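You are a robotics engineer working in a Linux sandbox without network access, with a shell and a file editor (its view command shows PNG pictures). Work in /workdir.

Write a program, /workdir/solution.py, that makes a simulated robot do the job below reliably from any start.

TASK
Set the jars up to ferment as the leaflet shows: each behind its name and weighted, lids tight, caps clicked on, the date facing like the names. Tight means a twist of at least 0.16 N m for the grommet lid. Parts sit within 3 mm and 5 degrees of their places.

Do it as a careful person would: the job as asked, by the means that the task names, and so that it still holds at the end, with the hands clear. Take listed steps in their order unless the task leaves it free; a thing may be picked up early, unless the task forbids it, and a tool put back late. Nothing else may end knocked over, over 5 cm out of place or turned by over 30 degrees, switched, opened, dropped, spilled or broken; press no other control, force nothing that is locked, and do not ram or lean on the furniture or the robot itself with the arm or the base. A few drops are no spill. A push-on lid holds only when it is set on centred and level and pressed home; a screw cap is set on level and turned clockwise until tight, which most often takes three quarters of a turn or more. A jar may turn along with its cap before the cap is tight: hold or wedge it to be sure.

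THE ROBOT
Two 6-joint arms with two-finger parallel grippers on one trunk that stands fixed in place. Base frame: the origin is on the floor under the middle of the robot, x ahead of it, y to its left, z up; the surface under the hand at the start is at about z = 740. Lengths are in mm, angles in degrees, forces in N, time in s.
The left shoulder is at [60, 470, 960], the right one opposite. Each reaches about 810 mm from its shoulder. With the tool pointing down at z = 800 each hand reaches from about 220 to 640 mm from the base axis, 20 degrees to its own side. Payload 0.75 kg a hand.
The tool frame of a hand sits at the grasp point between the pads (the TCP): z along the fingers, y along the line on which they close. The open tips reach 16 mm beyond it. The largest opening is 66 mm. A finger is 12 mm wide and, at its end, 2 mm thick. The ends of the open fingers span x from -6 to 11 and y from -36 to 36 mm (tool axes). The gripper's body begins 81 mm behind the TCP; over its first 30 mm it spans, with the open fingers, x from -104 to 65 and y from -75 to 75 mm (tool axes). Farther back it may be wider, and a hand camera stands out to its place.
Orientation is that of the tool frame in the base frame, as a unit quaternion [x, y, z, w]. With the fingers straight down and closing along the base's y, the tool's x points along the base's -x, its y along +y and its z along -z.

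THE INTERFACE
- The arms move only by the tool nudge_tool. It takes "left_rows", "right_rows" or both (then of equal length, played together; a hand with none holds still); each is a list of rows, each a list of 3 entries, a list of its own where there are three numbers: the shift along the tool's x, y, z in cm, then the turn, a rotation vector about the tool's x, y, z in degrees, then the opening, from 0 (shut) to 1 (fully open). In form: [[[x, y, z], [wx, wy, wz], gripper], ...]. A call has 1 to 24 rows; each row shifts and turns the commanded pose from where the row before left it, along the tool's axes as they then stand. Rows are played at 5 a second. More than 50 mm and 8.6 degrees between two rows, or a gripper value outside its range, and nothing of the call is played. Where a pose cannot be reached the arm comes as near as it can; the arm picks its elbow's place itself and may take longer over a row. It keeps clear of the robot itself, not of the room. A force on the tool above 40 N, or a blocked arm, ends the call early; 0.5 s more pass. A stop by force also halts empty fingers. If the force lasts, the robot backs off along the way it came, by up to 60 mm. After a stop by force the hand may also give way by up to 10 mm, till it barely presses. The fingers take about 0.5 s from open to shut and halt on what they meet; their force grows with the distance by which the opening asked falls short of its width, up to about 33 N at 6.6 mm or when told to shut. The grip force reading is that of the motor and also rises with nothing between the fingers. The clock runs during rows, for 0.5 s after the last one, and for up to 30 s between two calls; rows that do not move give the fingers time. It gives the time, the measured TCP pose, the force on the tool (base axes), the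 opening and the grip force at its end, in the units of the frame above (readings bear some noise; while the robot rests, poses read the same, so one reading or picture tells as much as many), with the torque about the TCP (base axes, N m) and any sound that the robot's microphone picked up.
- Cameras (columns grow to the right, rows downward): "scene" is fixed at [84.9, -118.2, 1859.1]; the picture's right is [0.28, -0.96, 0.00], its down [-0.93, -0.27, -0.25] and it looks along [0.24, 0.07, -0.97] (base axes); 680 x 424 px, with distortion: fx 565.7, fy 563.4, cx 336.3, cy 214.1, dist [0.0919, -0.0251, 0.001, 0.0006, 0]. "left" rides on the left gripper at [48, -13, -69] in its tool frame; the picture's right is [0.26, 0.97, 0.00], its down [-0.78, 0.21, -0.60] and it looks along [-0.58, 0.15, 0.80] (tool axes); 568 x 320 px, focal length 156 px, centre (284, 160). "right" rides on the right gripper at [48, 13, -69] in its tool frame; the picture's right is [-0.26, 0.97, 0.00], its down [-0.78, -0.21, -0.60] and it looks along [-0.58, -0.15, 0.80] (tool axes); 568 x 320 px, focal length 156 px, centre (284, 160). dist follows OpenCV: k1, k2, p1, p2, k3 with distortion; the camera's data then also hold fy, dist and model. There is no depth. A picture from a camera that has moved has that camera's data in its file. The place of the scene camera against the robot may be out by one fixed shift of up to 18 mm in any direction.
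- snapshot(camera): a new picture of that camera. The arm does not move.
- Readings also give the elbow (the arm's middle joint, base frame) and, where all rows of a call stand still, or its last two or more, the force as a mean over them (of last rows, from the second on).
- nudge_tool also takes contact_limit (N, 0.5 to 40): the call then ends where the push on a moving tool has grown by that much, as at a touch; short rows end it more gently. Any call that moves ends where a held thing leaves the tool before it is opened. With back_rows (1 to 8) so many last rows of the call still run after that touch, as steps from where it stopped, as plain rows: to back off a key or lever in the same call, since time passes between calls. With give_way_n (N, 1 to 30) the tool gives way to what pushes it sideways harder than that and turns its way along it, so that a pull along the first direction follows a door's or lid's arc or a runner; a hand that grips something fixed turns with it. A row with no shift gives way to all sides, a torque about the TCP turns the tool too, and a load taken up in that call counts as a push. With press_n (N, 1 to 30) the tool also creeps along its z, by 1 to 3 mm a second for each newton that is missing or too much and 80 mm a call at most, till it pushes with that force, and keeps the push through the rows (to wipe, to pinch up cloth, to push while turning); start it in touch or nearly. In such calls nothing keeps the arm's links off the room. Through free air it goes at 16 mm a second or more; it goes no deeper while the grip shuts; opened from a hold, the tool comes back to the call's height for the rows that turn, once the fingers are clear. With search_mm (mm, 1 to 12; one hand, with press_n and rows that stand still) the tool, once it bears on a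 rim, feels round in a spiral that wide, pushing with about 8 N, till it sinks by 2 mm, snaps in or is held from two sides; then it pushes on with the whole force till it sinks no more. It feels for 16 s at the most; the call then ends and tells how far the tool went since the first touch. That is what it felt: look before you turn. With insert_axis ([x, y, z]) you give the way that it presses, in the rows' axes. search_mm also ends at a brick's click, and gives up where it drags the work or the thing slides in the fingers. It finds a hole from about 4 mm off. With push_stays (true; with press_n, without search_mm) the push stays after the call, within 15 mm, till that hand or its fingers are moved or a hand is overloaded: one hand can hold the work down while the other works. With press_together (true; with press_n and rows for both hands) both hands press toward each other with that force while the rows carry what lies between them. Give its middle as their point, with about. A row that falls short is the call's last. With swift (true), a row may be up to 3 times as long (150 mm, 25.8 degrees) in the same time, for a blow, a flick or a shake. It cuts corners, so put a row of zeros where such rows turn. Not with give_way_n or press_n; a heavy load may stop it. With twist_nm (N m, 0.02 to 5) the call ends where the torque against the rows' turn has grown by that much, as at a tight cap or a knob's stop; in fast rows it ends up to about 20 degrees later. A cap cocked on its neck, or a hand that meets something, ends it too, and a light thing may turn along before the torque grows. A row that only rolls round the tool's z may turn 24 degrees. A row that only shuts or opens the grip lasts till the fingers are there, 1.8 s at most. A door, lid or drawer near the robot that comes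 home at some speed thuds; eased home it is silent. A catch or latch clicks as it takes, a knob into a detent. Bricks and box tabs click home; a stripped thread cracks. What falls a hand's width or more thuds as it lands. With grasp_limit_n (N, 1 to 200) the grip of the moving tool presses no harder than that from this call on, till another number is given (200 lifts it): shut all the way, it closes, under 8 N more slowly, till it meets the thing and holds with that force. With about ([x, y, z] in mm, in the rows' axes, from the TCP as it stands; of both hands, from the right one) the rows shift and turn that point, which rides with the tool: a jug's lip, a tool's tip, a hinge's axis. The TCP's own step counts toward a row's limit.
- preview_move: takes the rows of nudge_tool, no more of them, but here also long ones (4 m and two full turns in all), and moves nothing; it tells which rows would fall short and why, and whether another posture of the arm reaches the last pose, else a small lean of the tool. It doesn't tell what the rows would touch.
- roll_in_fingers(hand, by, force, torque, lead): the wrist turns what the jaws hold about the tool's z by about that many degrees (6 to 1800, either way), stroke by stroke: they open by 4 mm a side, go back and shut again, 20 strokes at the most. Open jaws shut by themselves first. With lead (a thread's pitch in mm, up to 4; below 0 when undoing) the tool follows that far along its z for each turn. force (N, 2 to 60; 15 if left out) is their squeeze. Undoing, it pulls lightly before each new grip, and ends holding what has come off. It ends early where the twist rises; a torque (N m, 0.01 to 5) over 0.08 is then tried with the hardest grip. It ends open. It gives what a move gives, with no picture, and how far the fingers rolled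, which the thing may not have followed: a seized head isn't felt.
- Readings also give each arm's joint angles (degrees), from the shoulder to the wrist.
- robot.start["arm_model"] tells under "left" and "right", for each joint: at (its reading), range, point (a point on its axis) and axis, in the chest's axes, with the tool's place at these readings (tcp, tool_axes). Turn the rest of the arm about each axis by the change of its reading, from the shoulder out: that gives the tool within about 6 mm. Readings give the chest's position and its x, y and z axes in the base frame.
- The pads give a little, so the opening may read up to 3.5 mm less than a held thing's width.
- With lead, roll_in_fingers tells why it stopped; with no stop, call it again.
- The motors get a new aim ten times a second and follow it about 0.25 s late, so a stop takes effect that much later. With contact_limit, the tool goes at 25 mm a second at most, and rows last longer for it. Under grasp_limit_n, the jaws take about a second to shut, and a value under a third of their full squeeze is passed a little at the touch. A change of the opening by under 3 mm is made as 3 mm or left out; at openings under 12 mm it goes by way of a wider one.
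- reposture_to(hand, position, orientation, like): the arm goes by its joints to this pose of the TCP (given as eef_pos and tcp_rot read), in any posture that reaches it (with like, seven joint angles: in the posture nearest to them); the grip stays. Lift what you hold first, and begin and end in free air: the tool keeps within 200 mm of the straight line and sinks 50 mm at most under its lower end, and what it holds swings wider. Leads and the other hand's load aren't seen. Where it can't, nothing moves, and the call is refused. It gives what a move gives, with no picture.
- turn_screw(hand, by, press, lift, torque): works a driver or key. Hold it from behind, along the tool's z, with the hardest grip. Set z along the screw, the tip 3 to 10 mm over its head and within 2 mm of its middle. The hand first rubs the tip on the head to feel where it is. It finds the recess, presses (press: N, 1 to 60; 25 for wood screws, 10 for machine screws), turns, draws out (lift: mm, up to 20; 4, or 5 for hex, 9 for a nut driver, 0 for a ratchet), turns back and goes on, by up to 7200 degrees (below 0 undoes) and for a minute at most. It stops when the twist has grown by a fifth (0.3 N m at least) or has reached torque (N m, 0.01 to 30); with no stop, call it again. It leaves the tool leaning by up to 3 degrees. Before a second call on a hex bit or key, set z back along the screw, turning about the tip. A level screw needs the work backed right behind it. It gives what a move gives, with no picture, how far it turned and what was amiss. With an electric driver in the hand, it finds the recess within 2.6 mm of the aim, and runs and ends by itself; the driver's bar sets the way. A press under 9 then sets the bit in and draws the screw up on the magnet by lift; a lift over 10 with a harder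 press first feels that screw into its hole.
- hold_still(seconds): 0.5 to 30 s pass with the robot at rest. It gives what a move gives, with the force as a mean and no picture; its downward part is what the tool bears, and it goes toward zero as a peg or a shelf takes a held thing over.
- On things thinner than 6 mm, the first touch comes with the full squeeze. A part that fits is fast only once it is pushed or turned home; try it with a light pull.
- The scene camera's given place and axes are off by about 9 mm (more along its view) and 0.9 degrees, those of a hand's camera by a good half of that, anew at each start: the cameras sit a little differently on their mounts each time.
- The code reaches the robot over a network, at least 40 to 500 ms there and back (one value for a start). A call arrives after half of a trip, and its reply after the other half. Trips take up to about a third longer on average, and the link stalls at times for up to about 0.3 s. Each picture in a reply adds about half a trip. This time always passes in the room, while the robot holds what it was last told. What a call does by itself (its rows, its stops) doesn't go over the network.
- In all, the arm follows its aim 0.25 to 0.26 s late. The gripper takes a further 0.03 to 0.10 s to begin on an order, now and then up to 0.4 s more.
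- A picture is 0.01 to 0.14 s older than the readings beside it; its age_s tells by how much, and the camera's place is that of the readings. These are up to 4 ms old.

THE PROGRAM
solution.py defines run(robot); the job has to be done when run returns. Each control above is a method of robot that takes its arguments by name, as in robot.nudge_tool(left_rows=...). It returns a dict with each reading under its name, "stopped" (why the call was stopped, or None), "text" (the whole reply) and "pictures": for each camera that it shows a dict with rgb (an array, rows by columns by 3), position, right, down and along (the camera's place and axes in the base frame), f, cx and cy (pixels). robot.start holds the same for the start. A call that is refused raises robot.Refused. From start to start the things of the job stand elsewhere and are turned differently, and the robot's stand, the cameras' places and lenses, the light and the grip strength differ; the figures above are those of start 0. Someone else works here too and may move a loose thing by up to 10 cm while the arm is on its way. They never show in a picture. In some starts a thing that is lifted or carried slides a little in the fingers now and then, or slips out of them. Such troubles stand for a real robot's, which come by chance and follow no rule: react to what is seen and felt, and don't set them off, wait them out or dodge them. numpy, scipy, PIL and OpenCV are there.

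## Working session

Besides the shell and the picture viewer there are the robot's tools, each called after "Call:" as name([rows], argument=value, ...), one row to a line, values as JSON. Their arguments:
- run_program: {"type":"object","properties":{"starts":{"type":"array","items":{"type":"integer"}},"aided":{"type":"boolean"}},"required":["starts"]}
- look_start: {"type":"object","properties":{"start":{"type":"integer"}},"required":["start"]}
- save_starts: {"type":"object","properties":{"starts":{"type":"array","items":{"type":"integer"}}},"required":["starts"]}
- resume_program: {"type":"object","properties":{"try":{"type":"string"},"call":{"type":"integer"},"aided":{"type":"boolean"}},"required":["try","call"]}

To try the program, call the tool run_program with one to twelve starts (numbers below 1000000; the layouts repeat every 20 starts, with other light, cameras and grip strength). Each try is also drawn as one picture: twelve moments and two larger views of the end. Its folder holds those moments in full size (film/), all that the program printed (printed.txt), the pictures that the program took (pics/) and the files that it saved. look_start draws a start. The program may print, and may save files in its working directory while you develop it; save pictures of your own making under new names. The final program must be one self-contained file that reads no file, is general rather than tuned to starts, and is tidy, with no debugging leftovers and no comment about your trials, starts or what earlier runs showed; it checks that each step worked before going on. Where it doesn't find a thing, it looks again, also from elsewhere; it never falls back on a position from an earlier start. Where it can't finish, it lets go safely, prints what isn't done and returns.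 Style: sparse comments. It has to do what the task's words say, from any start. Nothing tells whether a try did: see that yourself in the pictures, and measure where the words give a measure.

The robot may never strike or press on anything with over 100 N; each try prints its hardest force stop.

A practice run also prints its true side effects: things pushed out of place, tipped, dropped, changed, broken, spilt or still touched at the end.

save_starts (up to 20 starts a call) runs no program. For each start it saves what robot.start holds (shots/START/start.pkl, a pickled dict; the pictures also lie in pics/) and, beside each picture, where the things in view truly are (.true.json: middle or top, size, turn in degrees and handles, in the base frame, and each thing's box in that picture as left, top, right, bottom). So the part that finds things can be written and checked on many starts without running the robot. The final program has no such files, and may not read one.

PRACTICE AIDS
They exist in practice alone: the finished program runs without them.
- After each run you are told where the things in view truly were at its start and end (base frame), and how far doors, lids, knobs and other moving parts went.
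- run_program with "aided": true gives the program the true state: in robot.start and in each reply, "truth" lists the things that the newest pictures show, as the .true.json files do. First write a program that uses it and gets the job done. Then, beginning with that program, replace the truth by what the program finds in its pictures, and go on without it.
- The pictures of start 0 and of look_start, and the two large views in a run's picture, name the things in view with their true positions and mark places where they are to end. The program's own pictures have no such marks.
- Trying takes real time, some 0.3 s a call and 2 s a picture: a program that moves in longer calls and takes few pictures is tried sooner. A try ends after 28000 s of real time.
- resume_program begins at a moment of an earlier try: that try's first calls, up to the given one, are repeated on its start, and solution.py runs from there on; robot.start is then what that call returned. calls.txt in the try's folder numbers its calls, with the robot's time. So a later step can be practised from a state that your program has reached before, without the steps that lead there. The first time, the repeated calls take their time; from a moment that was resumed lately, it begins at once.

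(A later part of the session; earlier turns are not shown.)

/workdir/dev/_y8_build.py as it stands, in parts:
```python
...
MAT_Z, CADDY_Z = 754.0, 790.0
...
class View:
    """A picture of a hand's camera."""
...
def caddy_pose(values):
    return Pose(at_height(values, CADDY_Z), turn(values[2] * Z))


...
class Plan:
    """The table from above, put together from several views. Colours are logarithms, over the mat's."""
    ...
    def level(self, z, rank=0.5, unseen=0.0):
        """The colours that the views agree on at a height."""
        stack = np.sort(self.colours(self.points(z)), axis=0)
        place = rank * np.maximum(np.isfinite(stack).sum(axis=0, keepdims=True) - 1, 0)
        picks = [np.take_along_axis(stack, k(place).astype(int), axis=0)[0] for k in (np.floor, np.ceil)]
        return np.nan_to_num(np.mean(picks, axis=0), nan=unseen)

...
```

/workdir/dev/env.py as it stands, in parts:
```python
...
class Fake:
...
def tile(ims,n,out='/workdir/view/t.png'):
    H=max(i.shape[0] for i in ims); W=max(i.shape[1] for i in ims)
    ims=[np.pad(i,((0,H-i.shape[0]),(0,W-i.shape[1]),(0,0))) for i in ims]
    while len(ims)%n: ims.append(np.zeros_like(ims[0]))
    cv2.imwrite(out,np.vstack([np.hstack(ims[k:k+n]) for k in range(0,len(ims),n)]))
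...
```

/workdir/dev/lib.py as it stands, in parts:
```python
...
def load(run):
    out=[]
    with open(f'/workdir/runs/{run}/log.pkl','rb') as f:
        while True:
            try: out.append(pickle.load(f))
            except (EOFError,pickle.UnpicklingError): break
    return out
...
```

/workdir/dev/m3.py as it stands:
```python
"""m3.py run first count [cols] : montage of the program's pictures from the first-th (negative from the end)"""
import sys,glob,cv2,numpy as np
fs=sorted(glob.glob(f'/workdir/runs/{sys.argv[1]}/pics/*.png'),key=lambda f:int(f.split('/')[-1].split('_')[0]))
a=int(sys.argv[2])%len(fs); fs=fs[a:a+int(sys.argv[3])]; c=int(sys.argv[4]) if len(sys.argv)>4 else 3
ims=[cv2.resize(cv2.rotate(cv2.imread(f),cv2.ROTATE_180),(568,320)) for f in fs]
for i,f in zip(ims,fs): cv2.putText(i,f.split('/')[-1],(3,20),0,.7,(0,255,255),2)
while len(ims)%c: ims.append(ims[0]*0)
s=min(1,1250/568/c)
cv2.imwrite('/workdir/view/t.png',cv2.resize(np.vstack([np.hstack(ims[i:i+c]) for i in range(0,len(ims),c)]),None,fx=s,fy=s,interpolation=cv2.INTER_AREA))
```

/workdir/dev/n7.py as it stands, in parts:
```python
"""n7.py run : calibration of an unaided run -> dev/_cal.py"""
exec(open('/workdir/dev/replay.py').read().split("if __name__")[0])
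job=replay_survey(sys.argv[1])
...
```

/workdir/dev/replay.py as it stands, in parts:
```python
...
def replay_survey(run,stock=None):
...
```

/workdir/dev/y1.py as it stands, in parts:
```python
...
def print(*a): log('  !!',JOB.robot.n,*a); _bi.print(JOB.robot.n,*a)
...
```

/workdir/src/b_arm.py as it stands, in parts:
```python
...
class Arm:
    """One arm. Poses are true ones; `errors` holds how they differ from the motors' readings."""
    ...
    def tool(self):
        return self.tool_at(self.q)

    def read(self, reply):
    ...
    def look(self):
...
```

```bash
cd /workdir && sed -n 135,171p src/d_things.py; cat src/da_find.py
```

```text
def fit(view, outline, pose, spread, hidden, about=None):
    """Fits the pose of an outline to the edges near it. Gives the pose and the part of the outline that was met."""
    about = Pose(outline.points.mean(axis=0) if about is None else about)
    centre, local, by = pose @ about, outline.moved(about.inv()), np.zeros(6)
    steps, spread = np.arange(-2, 2.01, 0.25), np.array(spread, float)
    for width in (1.5, 1.0, 0.8):
        uv, normal = view.trace(local.moved(displaced(centre, by)))
        probes = uv[:, None] + steps[None, :, None] * normal[:, None]
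        strength = view.contrast(probes, normal[:, None])
        peaks = (strength[:, 1:-1] >= strength[:, :-2]) & (strength[:, 1:-1] > strength[:, 2:])
        best = np.argmax(peaks * strength[:, 1:-1] * np.exp(-0.5 * (steps[1:-1] / width) ** 2), axis=1)
        before, peak, after = (strength[np.arange(len(uv)), best + k] for k in range(3))
        offset = steps[best + 1] + 0.125 * (before - after) / np.minimum(before - 2 * peak + after, -1e-9)
        free = sample(hidden, probes).max(axis=1) == 0
        good = free & peaks.any(axis=1) & (peak > 2.5 * view.grain)
        found, trust = uv + offset[:, None] * normal, peak / (peak + 4 * view.grain)

        def misses(v):
            return np.sum((view.project(displaced(centre, v) @ local.points) - found) * normal, axis=1)
        by = spread * least_squares(lambda v: np.r_[(trust * misses(v * spread))[good] / 0.4, v], by / (spread + 1e-9),
                                    loss="soft_l1", max_nfev=12).x
    met = good & (abs(misses(by)) < 0.6)
    return displaced(centre, by) @ about.inv(), met.sum() / max(free.sum(), 0.35 * len(uv))


def bulk(kind):
    if kind is SLATE:
        return grid([-4, 4], [-26, 26], [-1, 71])
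    levels = {LID: (0, 17), WEIGHT: (0, 9), AIRLOCK: (22, 67)}.get(kind, (0, kind.height))
    return np.vstack([circle(kind.radius + 1.5, z * Z).points for z in levels] + [circle(6, 0 * Z).points])


def sight(view, outline, pose, reach, hidden, yaw=0.0):
    """The pose of a standing thing that is known to within `reach`, and how much of its outline was met."""
    pose = pose.shifted(search(view, outline.moved(pose), reach, hidden))
    found, met = fit(view, outline, pose, [3, 3, 0.7, 0, 0, yaw], hidden)
    return Pose(at_height(found.p, pose.p[2]), found.R), met


CELL = 2.0
PLAN_X, PLAN_Y = np.arange(-170, 271, CELL), np.arange(-480, 481, CELL)
AROUND = circle(1, 0, 24).out


def zone(image, inner, outer):
    """The mean of a plan over a ring round each of its cells."""
    steps = CELL * np.arange(-int(outer / CELL) - 1, int(outer / CELL) + 2)
    away = np.hypot(*np.meshgrid(steps, steps))
    weights = np.clip((outer - away) / CELL + 0.5, 0, 1) * np.clip((away - inner) / CELL + 0.5, 0, 1)
    return cv2.filter2D(image, -1, weights / weights.sum())


def beside(image, by):
    """The values of a plan at a distance from each of its cells."""
    shift = np.array([[1, 0, -by[1] / CELL], [0, 1, -by[0] / CELL]])
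    return cv2.warpAffine(image, shift, image.shape[1::-1], borderMode=cv2.BORDER_REPLICATE)


def roundness(image, radius):
    """How much of a circle round each cell lies on edges that run along it."""
    image, parts = blur(image, 0.7), []
    for out in AROUND:
        across, along = (np.linalg.norm(beside(image, radius * out + step) - beside(image, radius * out - step), axis=2)
                         for step in (CELL * out, CELL * np.cross(Z, out)))
        parts.append((across - along) / (across + along + 0.12))
    return np.mean(parts, axis=0)


def ridge(image, radius):
    """How much of a circle round each cell is brighter than both its sides."""
    parts = [beside(image, radius * out) - np.maximum(*(beside(image, (radius + k) * out) for k in (-4, 4)))
             for out in AROUND]
    return np.clip(np.divide(parts, 0.1), -0.3, 1).mean(axis=0)


class Plan:
    """The table from above, put together from several views. Colours are logarithms, over the mat's."""

    def __init__(self, views, frame):
        self.frame, self.mat_colours = frame, {view: view.mat_colour() for view in views}

    def points(self, z):
        return (self.frame @ grid(PLAN_X, PLAN_Y, [z - CADDY_Z])).reshape(len(PLAN_X), len(PLAN_Y), 3)

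    def colours(self, points, normal=Z, steepness=0.55):
        return np.array([view.tint(view.colours(points, normal, steepness), mat)
                         for view, mat in self.mat_colours.items()])

    def level(self, z, rank=0.5, unseen=0.0):
        """The colours that the views agree on at a height."""
        stack = np.sort(self.colours(self.points(z)), axis=0)
        place = rank * np.maximum(np.isfinite(stack).sum(axis=0, keepdims=True) - 1, 0)
        picks = [np.take_along_axis(stack, k(place).astype(int), axis=0)[0] for k in (np.floor, np.ceil)]
        return np.nan_to_num(np.mean(picks, axis=0), nan=unseen)

    def mat(self):
        image = self.level(MAT_Z, unseen=9)
        blue = (np.ptp(image, axis=2) < 0.2) & (abs(image[..., 1]) < 0.5)
        cells = np.argwhere(cv2.morphologyEx(blue.astype(np.uint8), cv2.MORPH_OPEN, np.ones((7, 7))))
        low, high = np.percentile(cells, [0.2, 99.8], axis=0) * CELL + [PLAN_X[0], PLAN_Y[0]]
        return Block(self.frame @ Pose(at_height((low + high) / 2, 0)), *(high - low) / 2, 0, np.inf)

    def likeness(self, kind):
        """How much each cell looks like the place of a thing of that kind; about 1 at a true one."""
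        if kind is SLATE:
            dark = cv2.blur(np.clip(-self.level(MAT_Z + 60, 0.7).max(axis=2) / 0.4, 0, 1), (21, 1))
            return dark - np.maximum(beside(dark, 22 * X), beside(dark, -22 * X))
        image = self.level(MAT_Z + {JAR: 76, WEIGHT: 9, LID: 15, AIRLOCK: 70, CAP: 12}[kind])
        red, green, blue = image.transpose(2, 0, 1).copy()
        if kind is JAR:
            return roundness(image, 25.2) * np.clip(zone(np.maximum(red, green) - blue, 0, 22) / 0.45, 0, 1) / 0.55
        if kind is AIRLOCK:  # a bright rim over a light patch on the dark stand
            foot = self.level(MAT_Z + 26)[..., 2].copy()
            stand = np.maximum(*(beside(zone(foot, 0, 5), side * Y) for side in (-24, 24)))
            return np.clip((zone(foot, 0, 9) - stand) / 0.6, 0, 1) * (0.5 + 0.7 * ridge(red, 14.6))
        if kind is LID:
            white = np.clip(np.minimum(red - 0.3, blue + 0.2) / 0.4, 0, 1)
            return zone(white, 16, 25) - np.maximum(zone(white, 0, 5), zone(white, 32, 38))
        paint = red - green - 0.5 if kind is CAP else 3 * np.minimum(green - (red + blue) / 2, green + 0.15)
        paint = np.clip(paint / 0.5, 0, 1)
        return zone(paint, 0, 16) - zone(paint, 22, 27)

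    def check(self, kind, pose):
        """Fits the thing's edges in the best views. Gives its pose and how well they were met."""
        fits, middle = [], pose @ (0.7 * kind.height * Z)
        for view in sorted(self.mat_colours, key=lambda view: norm(view.camera.p - middle)):
            outline = outline_of(kind, pose.inv() @ view.camera.p)
            if len(fits) < 4 and np.isfinite(view.colours(pose @ outline.points)).mean() > 0.8:
                fits.append(sight(view, outline, pose, 10 if kind is SLATE else 4, view.hidden, 4.0 * (kind is SLATE)))
        pairs = [(a.towards(b, 0.5), (one + two) / 2) for (a, one), (b, two) in combinations(fits, 2)
                 if norm(a.p - b.p) < 6]
        return max(pairs, key=lambda pair: pair[1], default=(pose, 0))

    def peaks(self, kind, count, area, taken):
        """The likeliest places of a kind of thing in an area, clear of the blocks that are taken."""
        points = self.points(MAT_Z + 4 * (kind is AIRLOCK))
        score = self.likeness(kind) * (area.distance(points) < 5 - 0.6 * kind.radius)
        for block in taken:
            score[block.distance(points) < 0.6 * kind.radius] = 0
        for _ in range(count):
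            peak = np.unravel_index(score.argmax(), score.shape)
            if score[peak] > 0.3:
                yield min(score[peak], 1), points[peak]
            score[np.linalg.norm(points - points[peak], axis=2) < 1.5 * kind.radius] = 0

    def find(self, kind, count, area, taken):
        """The poses of up to `count` things. Low ones are known by their colours, tall ones need their edges too."""
        found = []
        for likeness, point in self.peaks(kind, count + 8, area, taken):
            rough = Pose(point, self.frame.R)
            pose, met = self.check(kind, rough)
            if met > {JAR: 0.4, AIRLOCK: 0.45}.get(kind, 0.55):
                found.append((likeness * met, pose))
            elif not kind.tall:
                found.append((likeness * 0.5, rough))
        return [pose for merit, pose in sorted(found, key=lambda item: -item[0])[:count] if merit > 0.25]

    def hue(self, points, normal=Z, steepness=0.55, rank=50):
        """The hue at those points, in degrees: low for chilies, middling for carrots, high for greens."""
        red, green, blue = np.nanpercentile(self.colours(points, normal, steepness), rank, axis=(0, 1))
        return heading([2 * red - green - blue, np.sqrt(3) * (green - blue)])
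```

```bash
cd /workdir && python dev/m3.py 054_start1076 99 4 2; cat dev/replay.py; cat dev/env.py | head -50
```

```text
"""Replays the survey of a run from its saved pictures"""
exec(open('/workdir/dev/env.py').read())
import json,pickle
def replay_survey(run,stock=None):
    n=int(run.split('start')[1]); 
    p=f'/workdir/shots/{n}/start.pkl'
    start=pickle.load(open(p if os.path.exists(p) else '/workdir/shots/1035/start.pkl','rb'))
    fs=sorted(glob.glob(f'/workdir/runs/{run}/pics/*.png'),key=lambda f:int(f.split('/')[-1].split('_')[0]))[3:]
    class R(Fake):
        def snapshot(s,camera):
            f=fs.pop(0); assert camera in f,f
            j=json.load(open(f.replace('.png','.json'))); j['rgb']=cv2.imread(f)[...,::-1]; return {'pictures':{camera:j}}
    class J(Job):
        def take_stock(s,views):
            s.views=list(views); ok=super().take_stock(views)
            print(len(views),{k.name:len(s.loose(k)) for k in COUNTS}); return ok
    def play(self,commands): self.command=commands[-1]; self.q=self.aim.copy()
    Arm.play=play
    job=J(R(start))
    try: job.survey()
    except Trouble as t: print(t)
    return job
if __name__=='__main__':
    job=replay_survey(sys.argv[1])
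    for t in job.things: print(t,t.pose.p)
    pickle.dump(([(v.arm.name,v.q,v.opening,v.rgb.astype(np.uint8),v.lens) for v in job.views],{a.name:a.errors for a in job.arms},np.r_[job.caddy.p[:2],job.caddy.yaw]),open(f'/workdir/dev/_sv_{sys.argv[1]}.pkl','wb'))
import glob, sys, os
sys.path.insert(0,'/workdir/dev')
from lib import load
exec(''.join(open(f).read() for f in sorted(glob.glob('/workdir/src/[a-y]*_*.py'))))
np.set_printoptions(precision=2,suppress=True,linewidth=200)
class Fake:
    def __init__(s,start): s.start=start
def noted_views(run):
    L=load(run); start=L[0][2]; out=[]; n=0
    for name,kw,r in L[1:]:
        if name=='note':
            if kw=='view':
                arm=Arm(Fake(start),r['arm']); arm.errors=r['errors']
                v=View(arm,pic,r['q'],r['opening']); v.note=r; v.n=n; v.truth=truth; out.append(v)
            continue
        if name=='refused': continue
        n+=1
        if name=='snapshot': pic=r['pictures'][kw['camera']]; truth=r.get('truth')
    return start,out
def big(v,centre,half,s,gamma=0.8):
    u=v.project(np.array(centre,float)).round().astype(int); x0,y0=u[0]-half,u[1]-half
    im=np.pad(v.rgb,((400,400),(400,400),(0,0)))[y0+400:y0+400+2*half,x0+400:x0+400+2*half]
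    im=cv2.resize((255*(im/255)**gamma).astype(np.uint8)[...,::-1],None,fx=s,fy=s,interpolation=cv2.INTER_CUBIC)
    def dots(P,col=(0,255,255)):
        for p in (v.project(P)-[x0,y0]+.5)*s-.5: cv2.circle(im,tuple(np.int32(p.round())),1,col,-1)
    return im,dots
def tile(ims,n,out='/workdir/view/t.png'):
    H=max(i.shape[0] for i in ims); W=max(i.shape[1] for i in ims)
    ims=[np.pad(i,((0,H-i.shape[0]),(0,W-i.shape[1]),(0,0))) for i in ims]
    while len(ims)%n: ims.append(np.zeros_like(ims[0]))
    cv2.imwrite(out,np.vstack([np.hstack(ims[k:k+n]) for k in range(0,len(ims),n)]))
def survey_of(run):
    L=load(run); start=L[0][2]; S=[r for n,t,r in L if n=='note' and t=='survey'][0]
    arms={n:Arm(Fake(start),n) for n in ('left','right')}
    for n in arms: arms[n].errors=S['errors'][n]
    V=[View(arms[name],dict(rgb=rgb,f=lens[0],cx=lens[1]+.5,cy=lens[2]+.5),q,op) for name,q,op,rgb,lens in S['views']]
    return V,caddy_pose(S['caddy']),S['things']
KINDS={k.name:k for k in COUNTS}
def job_at(run,n):
    L=load(run); S=[r for m,t,r in L if m=='note' and t=='state' and r['n']==n][-1]
    self=Job(Fake(L[0][2])); B=lambda b:Block(Pose(*b[:2]),*b[2:]); self.caddy=Pose(*S['caddy']); self.fixtures=[B(b) for b in S['fixtures']]; self.mat=B(S['mat'])
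    self.things=[Thing(KINDS[k],Pose(p,R),h,l) for k,p,R,h,l in S['things']]; self.stacks=[[self.things[k] for k in s] for s in S['stacks']]
    for a,d in zip(self.arms,S['arms']): a.__dict__.update(d)
    return self
```

View /workdir/view/t.png

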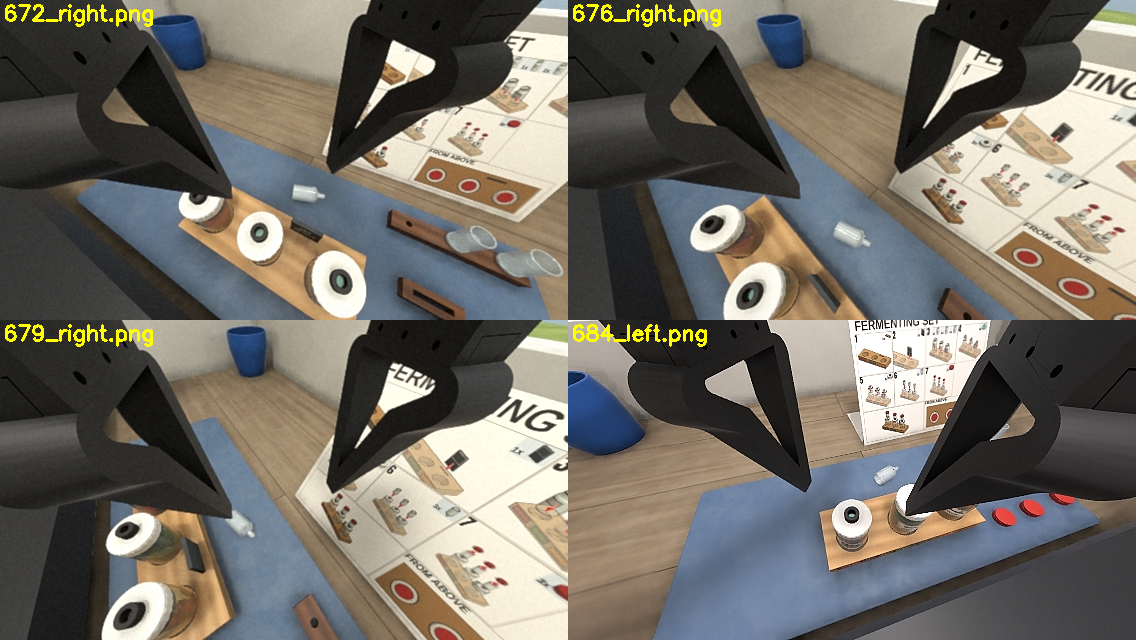

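```bash
cd /workdir; sed -n 1,175p src/c_view.py
```

```text
MAT_Z, CADDY_Z = 754.0, 790.0
POCKETS = np.array([[0, 100.0, 0], [0, 0, 0], [0, -100, 0]])
SLOT = np.array([45.0, -50, 0])
WHITE = np.log(255 + 12)
TABLE = grid(range(180, 640, 8), range(-600, 520, 8), [MAT_Z])
FINGER = np.array([[5.3, 0, 16.8], [-1.5, 0, 16.8], [-23.9, 6.2, -46], [17.6, 22.8, -30], [8.5, 2.2, 16]])
KNUCKLE = np.array([[17, 2, -14], [29, 5, -36], [33, 7, -52], [33, 38, -52], [28, 36, -36], [-24, 6, -62],
                    [-24, 40, -62]])


@dataclass
class Outline:
    """Points on edges, the edges' directions there, and which side is the outer one."""
    points: np.ndarray
    along: np.ndarray
    out: np.ndarray

    def __add__(self, other):
        return Outline(*(np.vstack([getattr(self, k), getattr(other, k)]) for k in ("points", "along", "out")))

    def __getitem__(self, keep):
        return Outline(self.points[keep], self.along[keep], self.out[keep])

    def moved(self, pose):
        return Outline(pose @ self.points, self.along @ pose.R.T, self.out @ pose.R.T)

    def flipped(self):
        return Outline(self.points, self.along, -self.out)


NOTHING = Outline(*np.zeros((3, 0, 3)))


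def segment(a, b, out, count, margin=0.08):
    a, b = np.array(a, float), np.array(b, float)
    points = a + np.linspace(margin, 1 - margin, count)[:, None] * (b - a)
    return Outline(points, np.tile(unit(b - a), (count, 1)), np.tile(unit(np.array(out, float)), (count, 1)))


def circle(radius, centre, count=36):
    angles = np.arange(count) * 2 * np.pi / count
    out = np.stack([np.cos(angles), np.sin(angles), 0 * angles], axis=1)
    return Outline(radius * out + centre, np.cross(Z, out), out)


def rectangle(centre, half_x, half_y, count_x, count_y, margin=0.08):
    return sum((segment(centre + s * a - b, centre + s * a + b, s * a, count, margin) for s in (1, -1)
                for a, b, count in ((half_x * X, half_y * Y, count_y), (half_y * Y, half_x * X, count_x))), NOTHING)


def finger_outline(opening):
    outline = NOTHING
    for side in (1, -1):
        near, far, root, back, tip = (FINGER + opening / 2 * Y) * [1, side, 1]
        middle = (near + far + root + back) / 4
        outline += segment(near, far, Z - side * Y, 4, 0.2)
        outline += segment(far, root, (far + root) / 2 - middle, 16, 0.05)
        outline += segment(tip, tip + 0.85 * (back - tip), (tip + back) / 2 - middle, 10, 0.1)
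    return outline


CADDY_BORDER = rectangle(8 * X, 52, 150, 12, 30)
CADDY_TOP = sum((circle(29, pocket).flipped() for pocket in POCKETS), CADDY_BORDER)
SLOT_RIM = rectangle(SLOT, 3.4, 25.6, 2, 8, 0.15).flipped()


def sample(image, uv):
    """The image's values at any array of pixel positions."""
    flat = np.clip(uv.reshape(-1, 2), -9, 9999).astype(np.float32)
    flat = np.pad(flat, ((0, -len(flat) % 256), (0, 0))).reshape(-1, 256, 2)
    values = cv2.remap(np.asarray(image, np.float32), flat, None, cv2.INTER_LINEAR, borderMode=cv2.BORDER_REPLICATE)
    return values.reshape(-1, *image.shape[2:])[:uv.size // 2].reshape(uv.shape[:-1] + image.shape[2:])


def blur(image, sigma):
    return cv2.GaussianBlur(np.asarray(image, np.float32), (0, 0), sigma)


class View:
    """A picture of a hand's camera."""

    def __init__(self, arm, picture, q, opening):
        self.arm, self.q, self.opening = arm, q, opening
        self.rgb = np.asarray(picture["rgb"], np.float32)
        self.lens = np.array([picture["f"], picture["cx"] - 0.5, picture["cy"] - 0.5])
        self.smooth = blur(self.rgb, 0.6)
        self.log = np.log(self.smooth + 12)
        self.grain = 1 + np.median(np.linalg.norm(np.diff(self.smooth[:120], axis=1), axis=2))
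        self.update()

    def update(self):
        self.tool = self.arm.tool_at(self.q)
        self.camera = self.tool @ self.arm.mount()
        self.hidden = np.zeros(self.rgb.shape[:2], np.uint8)
        for side in (1, -1):
            for part in (FINGER, np.vstack([FINGER[2:4], KNUCKLE])):
                self.cover(self.hidden, self.tool @ ((part + self.opening / 2 * Y) * [1, side, 1]))
        self.hidden = cv2.dilate(self.hidden, np.ones((5, 5)))
        self.hidden[[0, 1, -2, -1]] = self.hidden[:, [0, 1, -2, -1]] = 1

    def project(self, points, camera=None, errors=None):
        camera = camera or self.camera
        lens = self.lens + (self.arm.errors if errors is None else errors)[LENS]
        local = (points - camera.p) @ camera.R
        return lens[0] * local[..., :2] / np.maximum(local[..., 2:], 3) + lens[1:]

    def colours(self, points, normal=Z, steepness=0.55):
        """The logarithms of the colours at points of a surface; NaN where it isn't well in sight."""
        uv, rays = self.project(points), unit(points - self.camera.p)
        seen = (sample(self.hidden, uv) == 0) & (rays @ normal < -steepness) & (rays @ self.camera.R[:, 2] > 0.2)
        return np.where(seen[..., None], sample(self.log, uv), np.nan)

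    def redness(self, points):
        return np.median(sample(self.log, self.project(points)) @ [1, -1, 0])

    def cover(self, mask, points):
        hull = cv2.convexHull(np.clip(self.project(points), -3000, 3000).round().astype(np.int32))
        cv2.fillConvexPoly(mask, hull, 1)
        return mask

    def trace(self, outline, camera=None):
        """Where an outline lies in the picture, and its outward normals there."""
        uv = self.project(outline.points, camera)
        along = unit(self.project(outline.points + 0.1 * outline.along, camera) - uv)
        normal = along[..., ::-1] * [1, -1]
        out = self.project(outline.points + 0.1 * outline.out, camera) - uv
        return uv, normal * np.sign(np.sum(normal * out, axis=-1, keepdims=True))

    def contrast(self, uv, normal):
        return np.linalg.norm(sample(self.smooth, uv + 0.7 * normal) - sample(self.smooth, uv - 0.7 * normal), axis=-1)

    def edges(self, image, outline, reach, least, camera=None, hidden=None):
        """The strongest drop of `image` across each point of the outline, within `reach` pixels."""
        uv, normal = self.trace(outline, camera)
        steps = np.arange(-reach - 1.5, reach + 1.51, 0.25)
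        probes = uv[:, None] + steps[None, :, None] * normal[:, None]
        profile = sample(image, probes)
        drop = profile[:, :-8] - profile[:, 8:]
        best = drop.argmax(axis=1)
        inner = np.clip(best, 2, drop.shape[1] - 3)
        before, peak, after = (drop[np.arange(len(uv)), inner + k] for k in (-2, 0, 2))
        offset = steps[inner + 4] + 0.25 * (before - after) / np.minimum(before - 2 * peak + after, -1e-9)
        covered = sample(self.hidden if hidden is None else hidden, probes).max(axis=1) > 0
        return uv + offset[:, None] * normal, normal, (best == inner) & (peak > least) & ~covered, ~covered

    def mat_colour(self):
        """That of the bluest large part of the table. Other colours are judged against it."""
        colours = self.colours(TABLE, Z, 0.3)
        colours = colours[np.isfinite(colours[:, 0])]
        warm = colours[:, 0] - colours[:, 2]
        return np.median(colours[warm < np.percentile(warm, 10) + 0.12], axis=0)

    def tint(self, colours, mat):
        """Colours over the mat's; stretched where the picture is so bright that they have paled."""
        return (colours - mat) / np.clip((WHITE - mat[1]) / 0.5, 0.35, 1)

    def warmth(self):
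        """+1 on wood, -1 on the mat, 0 where the fingers are."""
        colours = self.tint(self.log, self.mat_colour())
        return np.clip((colours[..., 0] - colours[..., 2] - 0.27) / 0.15, -1, 1) * (1 - self.hidden)


def caddy_pose(values):
    return Pose(at_height(values, CADDY_Z), turn(values[2] * Z))


def spot_caddy(view):
    """Rough x, y and yaw of the caddy: a long wooden top with the mat all round it."""
    cell, corner = 4, np.array([50, -550])
    x, y = np.meshgrid(*(c + cell * np.arange(n) for c, n in zip(corner, (170, 275))), indexing="ij")
    plan = sample(view.warmth(), view.project(np.stack([x, y, 0 * x + CADDY_Z], axis=-1))).astype(np.float32)
    found = []
    for yaw in range(-30, 31, 4):
        u, v = np.meshgrid(*[cell * np.arange(-48, 49)] * 2, indexing="ij")
        local = np.stack([u, v, 0 * u], axis=-1) @ turn(yaw * Z) - 8 * X
```

```bash
cd /workdir && cat > dev/o1.py <<'E'
exec(open('/workdir/dev/replay.py').read().split("if __name__")[0])
job=replay_survey('054_start1076')
fs=sorted(glob.glob('/workdir/runs/054_start1076/pics/*.png'),key=lambda f:int(f.split('/')[-1].split('_')[0]))[99:]
V=[]
for f in fs:
    arm=job.arms['right' in f.split('/')[-1]]
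    class R:
        def snapshot(s,camera):
            j=json.load(open(f.replace('.png','.json'))); j['rgb']=cv2.imread(f)[...,::-1]; return {'pictures':{camera:j}}
    arm.robot=R(); arm.opening=66; v=arm.look(); V.append((v.arm.name,v.q,v.opening,v.rgb.astype(np.uint8),v.lens))
pickle.dump((V,{a.name:a.errors for a in job.arms},np.r_[job.caddy.p[:2],job.caddy.yaw]),open('/workdir/dev/_sv_1076.pkl','wb')); print(len(V),job.caddy.p)
E
python dev/o1.py
```

```text
22 {'cap': 3, 'lid': 3, 'jar': 3, 'weight': 3, 'airlock': 3, 'slate': 1}
77 [ 305.85 -102.69  790.  ]
```

```bash
cd /workdir && cat > dev/o2.py <<'E'
exec(open('/workdir/dev/env.py').read())
import pickle
start=pickle.load(open('/workdir/shots/1035/start.pkl','rb'))
VV,E,cad=pickle.load(open('/workdir/dev/_sv_1076.pkl','rb'))
arms={n:Arm(Fake(start),n) for n in E}
for n in arms: arms[n].errors=E[n]
V=[View(arms[name],dict(rgb=rgb,f=lens[0],cx=lens[1]+.5,cy=lens[2]+.5),q,op) for name,q,op,rgb,lens in VV]
caddy=caddy_pose(cad)
if __name__=='__main__':
    ims=[]
    for a,b in((0,3),(3,11),(11,14),(22,25)):
        im=Plan(V[a:b],caddy).level(MAT_Z+16)[60:200,150:320]
        print(im[70:100:3,76].T.round(2))
        ims.append(cv2.resize(np.clip(110+im[...,::-1]*110,0,255).astype(np.uint8),None,fx=1.8,fy=1.8))
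    tile(ims,4)
E
python dev/o2.py
```

```text
[[-0.05 -0.05 -0.08  0.09  0.49  0.59  0.67  0.63  0.43  0.03]
 [-0.07 -0.07 -0.09  0.03  0.38  0.49  0.56  0.52  0.33  0.  ]
 [-0.09 -0.08 -0.11 -0.05  0.24  0.34  0.41  0.38  0.2  -0.04]]
[[ 0.03 -0.01 -0.04  0.24  0.47  0.56  0.6   0.55  0.46  0.2 ]
 [ 0.02 -0.02 -0.07  0.15  0.35  0.45  0.5   0.45  0.35  0.14]
 [ 0.02 -0.03 -0.1   0.03  0.2   0.29  0.34  0.3   0.21  0.07]]
[[-0.03 -0.02 -0.09  0.24  0.56  0.66  0.72  0.63  0.37  0.06]
 [-0.05 -0.02 -0.1   0.15  0.44  0.55  0.6   0.52  0.27  0.  ]
 [-0.05 -0.02 -0.11  0.04  0.28  0.38  0.45  0.37  0.14 -0.01]]
[[ 0.    0.03  0.1   0.16  0.18  0.07  0.25  0.27  0.41  0.38]
 [ 0.    0.01 -0.    0.02  0.03  0.08  0.03 -0.01  0.15  0.11]
 [-0.01 -0.01 -0.12 -0.17 -0.14 -0.06 -0.13 -0.34 -0.18 -0.2 ]]
```

View /workdir/view/t.png

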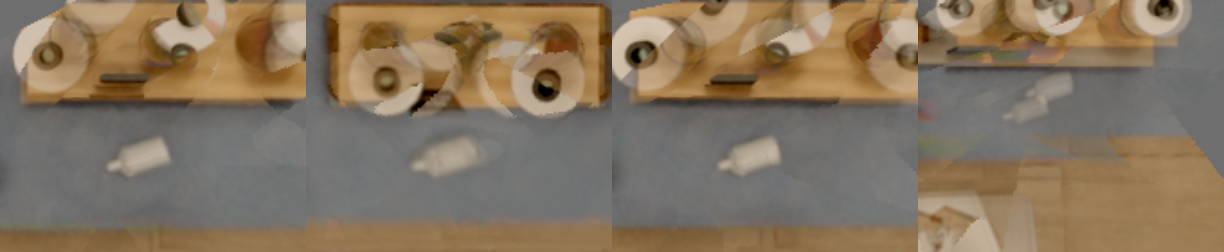

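```bash
cd /workdir && cat > dev/o3.py <<'E'
__name__='x'; exec(open('/workdir/dev/o2.py').read())
for k in (0,1,2,11,12,13,22,23,24,33,34,35): print(k,V[k].arm.name,V[k].q.round(),V[k].camera.p.round(),V[k].lens.round(1))
E
python dev/o3.py; ls runs/054_start1076/pics | sort -n | sed -n 240,252p | tr '\n' ' '
```

```text
0 right [53. 16. 79. -0. 87. 10.] [ 278. -148. 1076.] [156.4 283.5 159.5]
1 right [ 43.  29.  58.  -0.  95. -14.] [ 381. -168. 1082.] [156.4 283.5 159.5]
2 right [ 31.  24.  67.   0.  92. -42.] [ 440. -271. 1077.] [156.4 283.5 159.5]
11 right [54. 21. 71. -0. 90. 26.] [ 278. -111. 1078.] [156.4 283.5 159.5]
12 right [43. 29. 59. -0. 94.  0.] [ 375. -159. 1079.] [156.4 283.5 159.5]
13 right [ 32.  19.  76.   0.  88. -26.] [ 403. -270. 1076.] [156.4 283.5 159.5]
22 right [57. 19. 89. -0. 74. 38.] [ 240. -108. 1004.] [156.4 283.5 159.5]
23 right [44. 21. 86. -0. 74.  8.] [ 335. -181.  999.] [156.4 283.5 159.5]
24 right [ 30.   8. 106.  -0.  67. -20.] [ 342. -319.  994.] [156.4 283.5 159.5]
33 right [63. 15. 96. -0. 71. 50.] [ 192. -102.  995.] [156.4 283.5 159.5]
34 right [ 46.  13. 100.  -0.  69.  19.] [ 283. -195.  992.] [156.4 283.5 159.5]
35 right [ 31.   1. 117.  -0.  64. -11.] [ 296. -328.  989.] [156.4 283.5 159.5]
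741_right.png 744_right.json 744_right.png 750_right.json 750_right.png 753_right.json 753_right.png 756_right.json 756_right.png 760_left.json 760_left.png 763_left.json 763_left.png 
```

```bash
cd /workdir && cat > dev/o3.py <<'E'
__name__='x'; exec(open('/workdir/dev/o2.py').read())
for r in range(7): print(' '.join(f"{v.arm.name[0]}{v.tool.p[0]:.0f},{v.tool.p[1]:.0f},{v.tool.p[2]:.0f}" for v in V[11*r:11*r+11]))
E
python dev/o3.py; sed -n 605,730p runs/054_start1076/calls.txt | awk '{printf "%s:%s%s ", $1,$2,($4=="snapshot"?"S":"")}'; cat dev/n11.py
```

```text
r327,-122,1004 r422,-130,1010 r468,-224,1005 l270,-0,999 l373,134,991 l373,260,993 l273,180,991 r276,-205,1005 r378,-334,1004 r376,-464,999 r276,-384,1003
r332,-97,1006 r424,-133,1007 r443,-232,1003 l314,13,999 l404,150,992 l394,281,991 l313,193,992 r319,-217,1003 r405,-352,1003 r378,-489,964 r276,-383,934
r295,-101,933 r387,-160,927 r387,-286,922 l329,20,999 l419,158,992 l427,376,995 l260,361,994 r260,-178,919 r329,-340,920 r323,-494,917 r254,-352,917
r248,-102,923 r337,-182,920 r345,-302,917 l311,195,1001 l471,323,1002 l503,432,1004 l308,384,997 r200,-215,916 r301,-383,917 r305,-539,913 r199,-394,914
r248,-171,919 r360,-211,921 r416,-322,917 l344,196,1003 l507,305,1004 l535,399,1006 l347,380,1000 r190,-238,914 r304,-403,914 r315,-551,910 r187,-418,912
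r254,-192,914 r371,-221,919 r440,-323,912 l407,211,1007 l601,318,1009 l604,363,1007 l440,426,1005 r190,-259,912 r315,-418,912 r333,-562,907 r188,-441,912
r243,-150,915 r350,-208,919 r390,-324,911 l246,295,998 l435,443,1000 l504,564,1005 l241,477,995 r217,-194,910 r300,-363,914 r298,-523,911 r214,-368,911
605:1020.3S 606:1021.9 607:1023.0 608:1024.6 609:1026.3 610:1027.5 611:1030.6 612:1032.4 613:1034.0 614:1036.2 615:1037.2 616:1037.5S 617:1039.7 618:1040.7 619:1041.0S 620:1043.1 621:1044.1 622:1044.4S 623:1049.4 624:1055.0 625:1056.1 626:1057.1 627:1057.3S 628:1060.1 629:1061.1 630:1061.4S 631:1063.8 632:1064.8 633:1065.1S 634:1068.0 635:1069.0 636:1069.3S 637:1073.0 638:1076.4 639:1077.4 640:1077.7S 641:1080.5 642:1081.4 643:1081.7S 644:1084.3 645:1085.3 646:1085.6S 647:1088.6 648:1089.7 649:1089.9S 650:1092.3 651:1093.3 652:1097.1 653:1098.1 654:1098.4S 655:1100.5 656:1101.5 657:1101.8S 658:1104.0 659:1104.9 660:1105.2S 661:1109.5 662:1115.1 663:1116.1 664:1116.4S 665:1118.9 666:1119.9 667:1120.2S 668:1122.6 669:1123.5 670:1123.8S 671:1126.8 672:1127.8 673:1128.0S 674:1132.0 675:1135.4 676:1136.5 677:1136.8S 678:1139.5 679:1140.5 680:1140.8S 681:1143.4 682:1144.4 683:1144.6S 684:1147.6 685:1148.6 686:1148.9S 687:1151.3 688:1152.3 689:1156.3 690:1157.4 691:1157.6S 692:1159.8 693:1160.8 694:1161.1S 695:1163.3 696:1164.3 697:1164.5S 698:1168.6 699:1174.2 700:1175.2 701:1175.6S 702:1178.1 703:1179.1 704:1179.4S 705:1181.7 706:1182.7 707:1183.0S 708:1185.9 709:1187.0 710:1187.3S 711:1191.1 712:1194.5 713:1195.5 714:1195.7S 715:1198.5 716:1199.5 717:1199.7S 718:1202.3 719:1203.3 720:1203.6S 721:1206.5 722:1207.5 723:1207.8S 724:1210.2 725:1211.2 726:1215.2 727:1216.2 728:1216.5S 729:1218.6 730:1219.6 exec(open('/workdir/dev/env.py').read())
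run=sys.argv[1]; h=sys.argv[2]; a,b,step=map(int,sys.argv[3:6])
L=load(run); start=L[0][2]; arm=Arm(Fake(start),h); cmd=arm.chain(arm.q)[0]; n=0
for name,kw,r in L[1:]:
    if name in('note','refused'): continue
    n+=1
    if name=='nudge_tool' and h+'_rows' in kw:
        for s,w,g in kw[h+'_rows']: cmd=cmd@Pose(np.array(s)*10,turn(w))
        arm.read(r)
        if r['stopped']: cmd=arm.chain(arm.q)[0]; print(n,'STOP')
        if a<=n<=b and (n-a)%step==0:
            qc=arm.solve(cmd); e=qc-arm.q-SAG*arm.gravity(arm.q)
            print(n,'q',arm.q.round(1),'cmd-q-sag',e.round(1),'cart',(arm.chain(qc-SAG*arm.gravity(arm.q))[0].p-arm.chain(arm.q)[0].p).round(1),'read',np.round(np.delete(r[h+'_joint angles'],2)-arm.q,1)[1:3],[l for l in r['text'].split('\n') if 'reach' in l or 'short' in l])
```

```bash
cd /workdir && sed -i 's/    arm.robot=R(); arm.opening=66; v=arm.look();/    arm.robot=R(); arm.opening=66; v=arm.look(); arm.sightings.pop();/' dev/o1.py && python dev/o1.py && python dev/o3.py && python - <<'E'
import glob,json,numpy as np
fs=sorted(glob.glob('/workdir/runs/054_start1076/pics/*.png'),key=lambda f:int(f.split('/')[-1].split('_')[0]))[99:]
print([round(json.load(open(f.replace('.png','.json')))['position'][2]) for f in fs[18:40]])
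E
```

```text
22 {'cap': 3, 'lid': 3, 'jar': 3, 'weight': 3, 'airlock': 3, 'slate': 1}
77 [ 305.85 -102.69  790.  ]
r327,-122,1004 r422,-130,1010 r468,-224,1005 l270,-0,999 l373,133,991 l373,260,993 l272,179,991 r276,-205,1005 r378,-334,1004 r376,-464,1000 r277,-384,1003
r333,-97,1007 r424,-132,1008 r444,-231,1005 l315,12,999 l404,148,992 l393,278,991 l314,190,991 r320,-216,1004 r407,-350,1005 r401,-481,999 r321,-395,1003
r337,-83,1007 r423,-132,1007 r430,-232,1004 l332,16,998 l421,151,993 l408,281,992 l335,195,992 r341,-221,1005 r421,-355,1004 r415,-485,1003 r340,-400,1003
r344,-75,1011 r425,-132,1007 r418,-230,1004 l296,7,1000 l389,143,993 l384,274,994 l297,188,992 r302,-211,1004 r396,-346,1005 r390,-478,1001 r302,-393,1003
r328,-109,1008 r423,-130,1011 r457,-226,1007 l285,4,1000 l381,139,993 l375,268,994 l282,184,993 r288,-208,1005 r387,-341,1005 r383,-470,1002 r288,-390,1002
r326,-121,1007 r423,-131,1011 r469,-221,1005 l271,-0,998 l372,136,992 l371,260,990 l272,179,991 r278,-204,1004 r381,-335,1005 r379,-463,1002 r279,-387,1004
r333,-97,1008 r424,-133,1012 r444,-229,1004 l315,11,1002 l402,149,991 l395,283,991 l314,192,991 r320,-216,1005 r409,-351,1006 r403,-482,1004 r321,-395,1003
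[1074, 1076, 1070, 1073, 1076, 1077, 1074, 1064, 1059, 1060, 1061, 1074, 1075, 1074, 1074, 1079, 1076, 1074, 1066, 1061, 1064, 1062]
```

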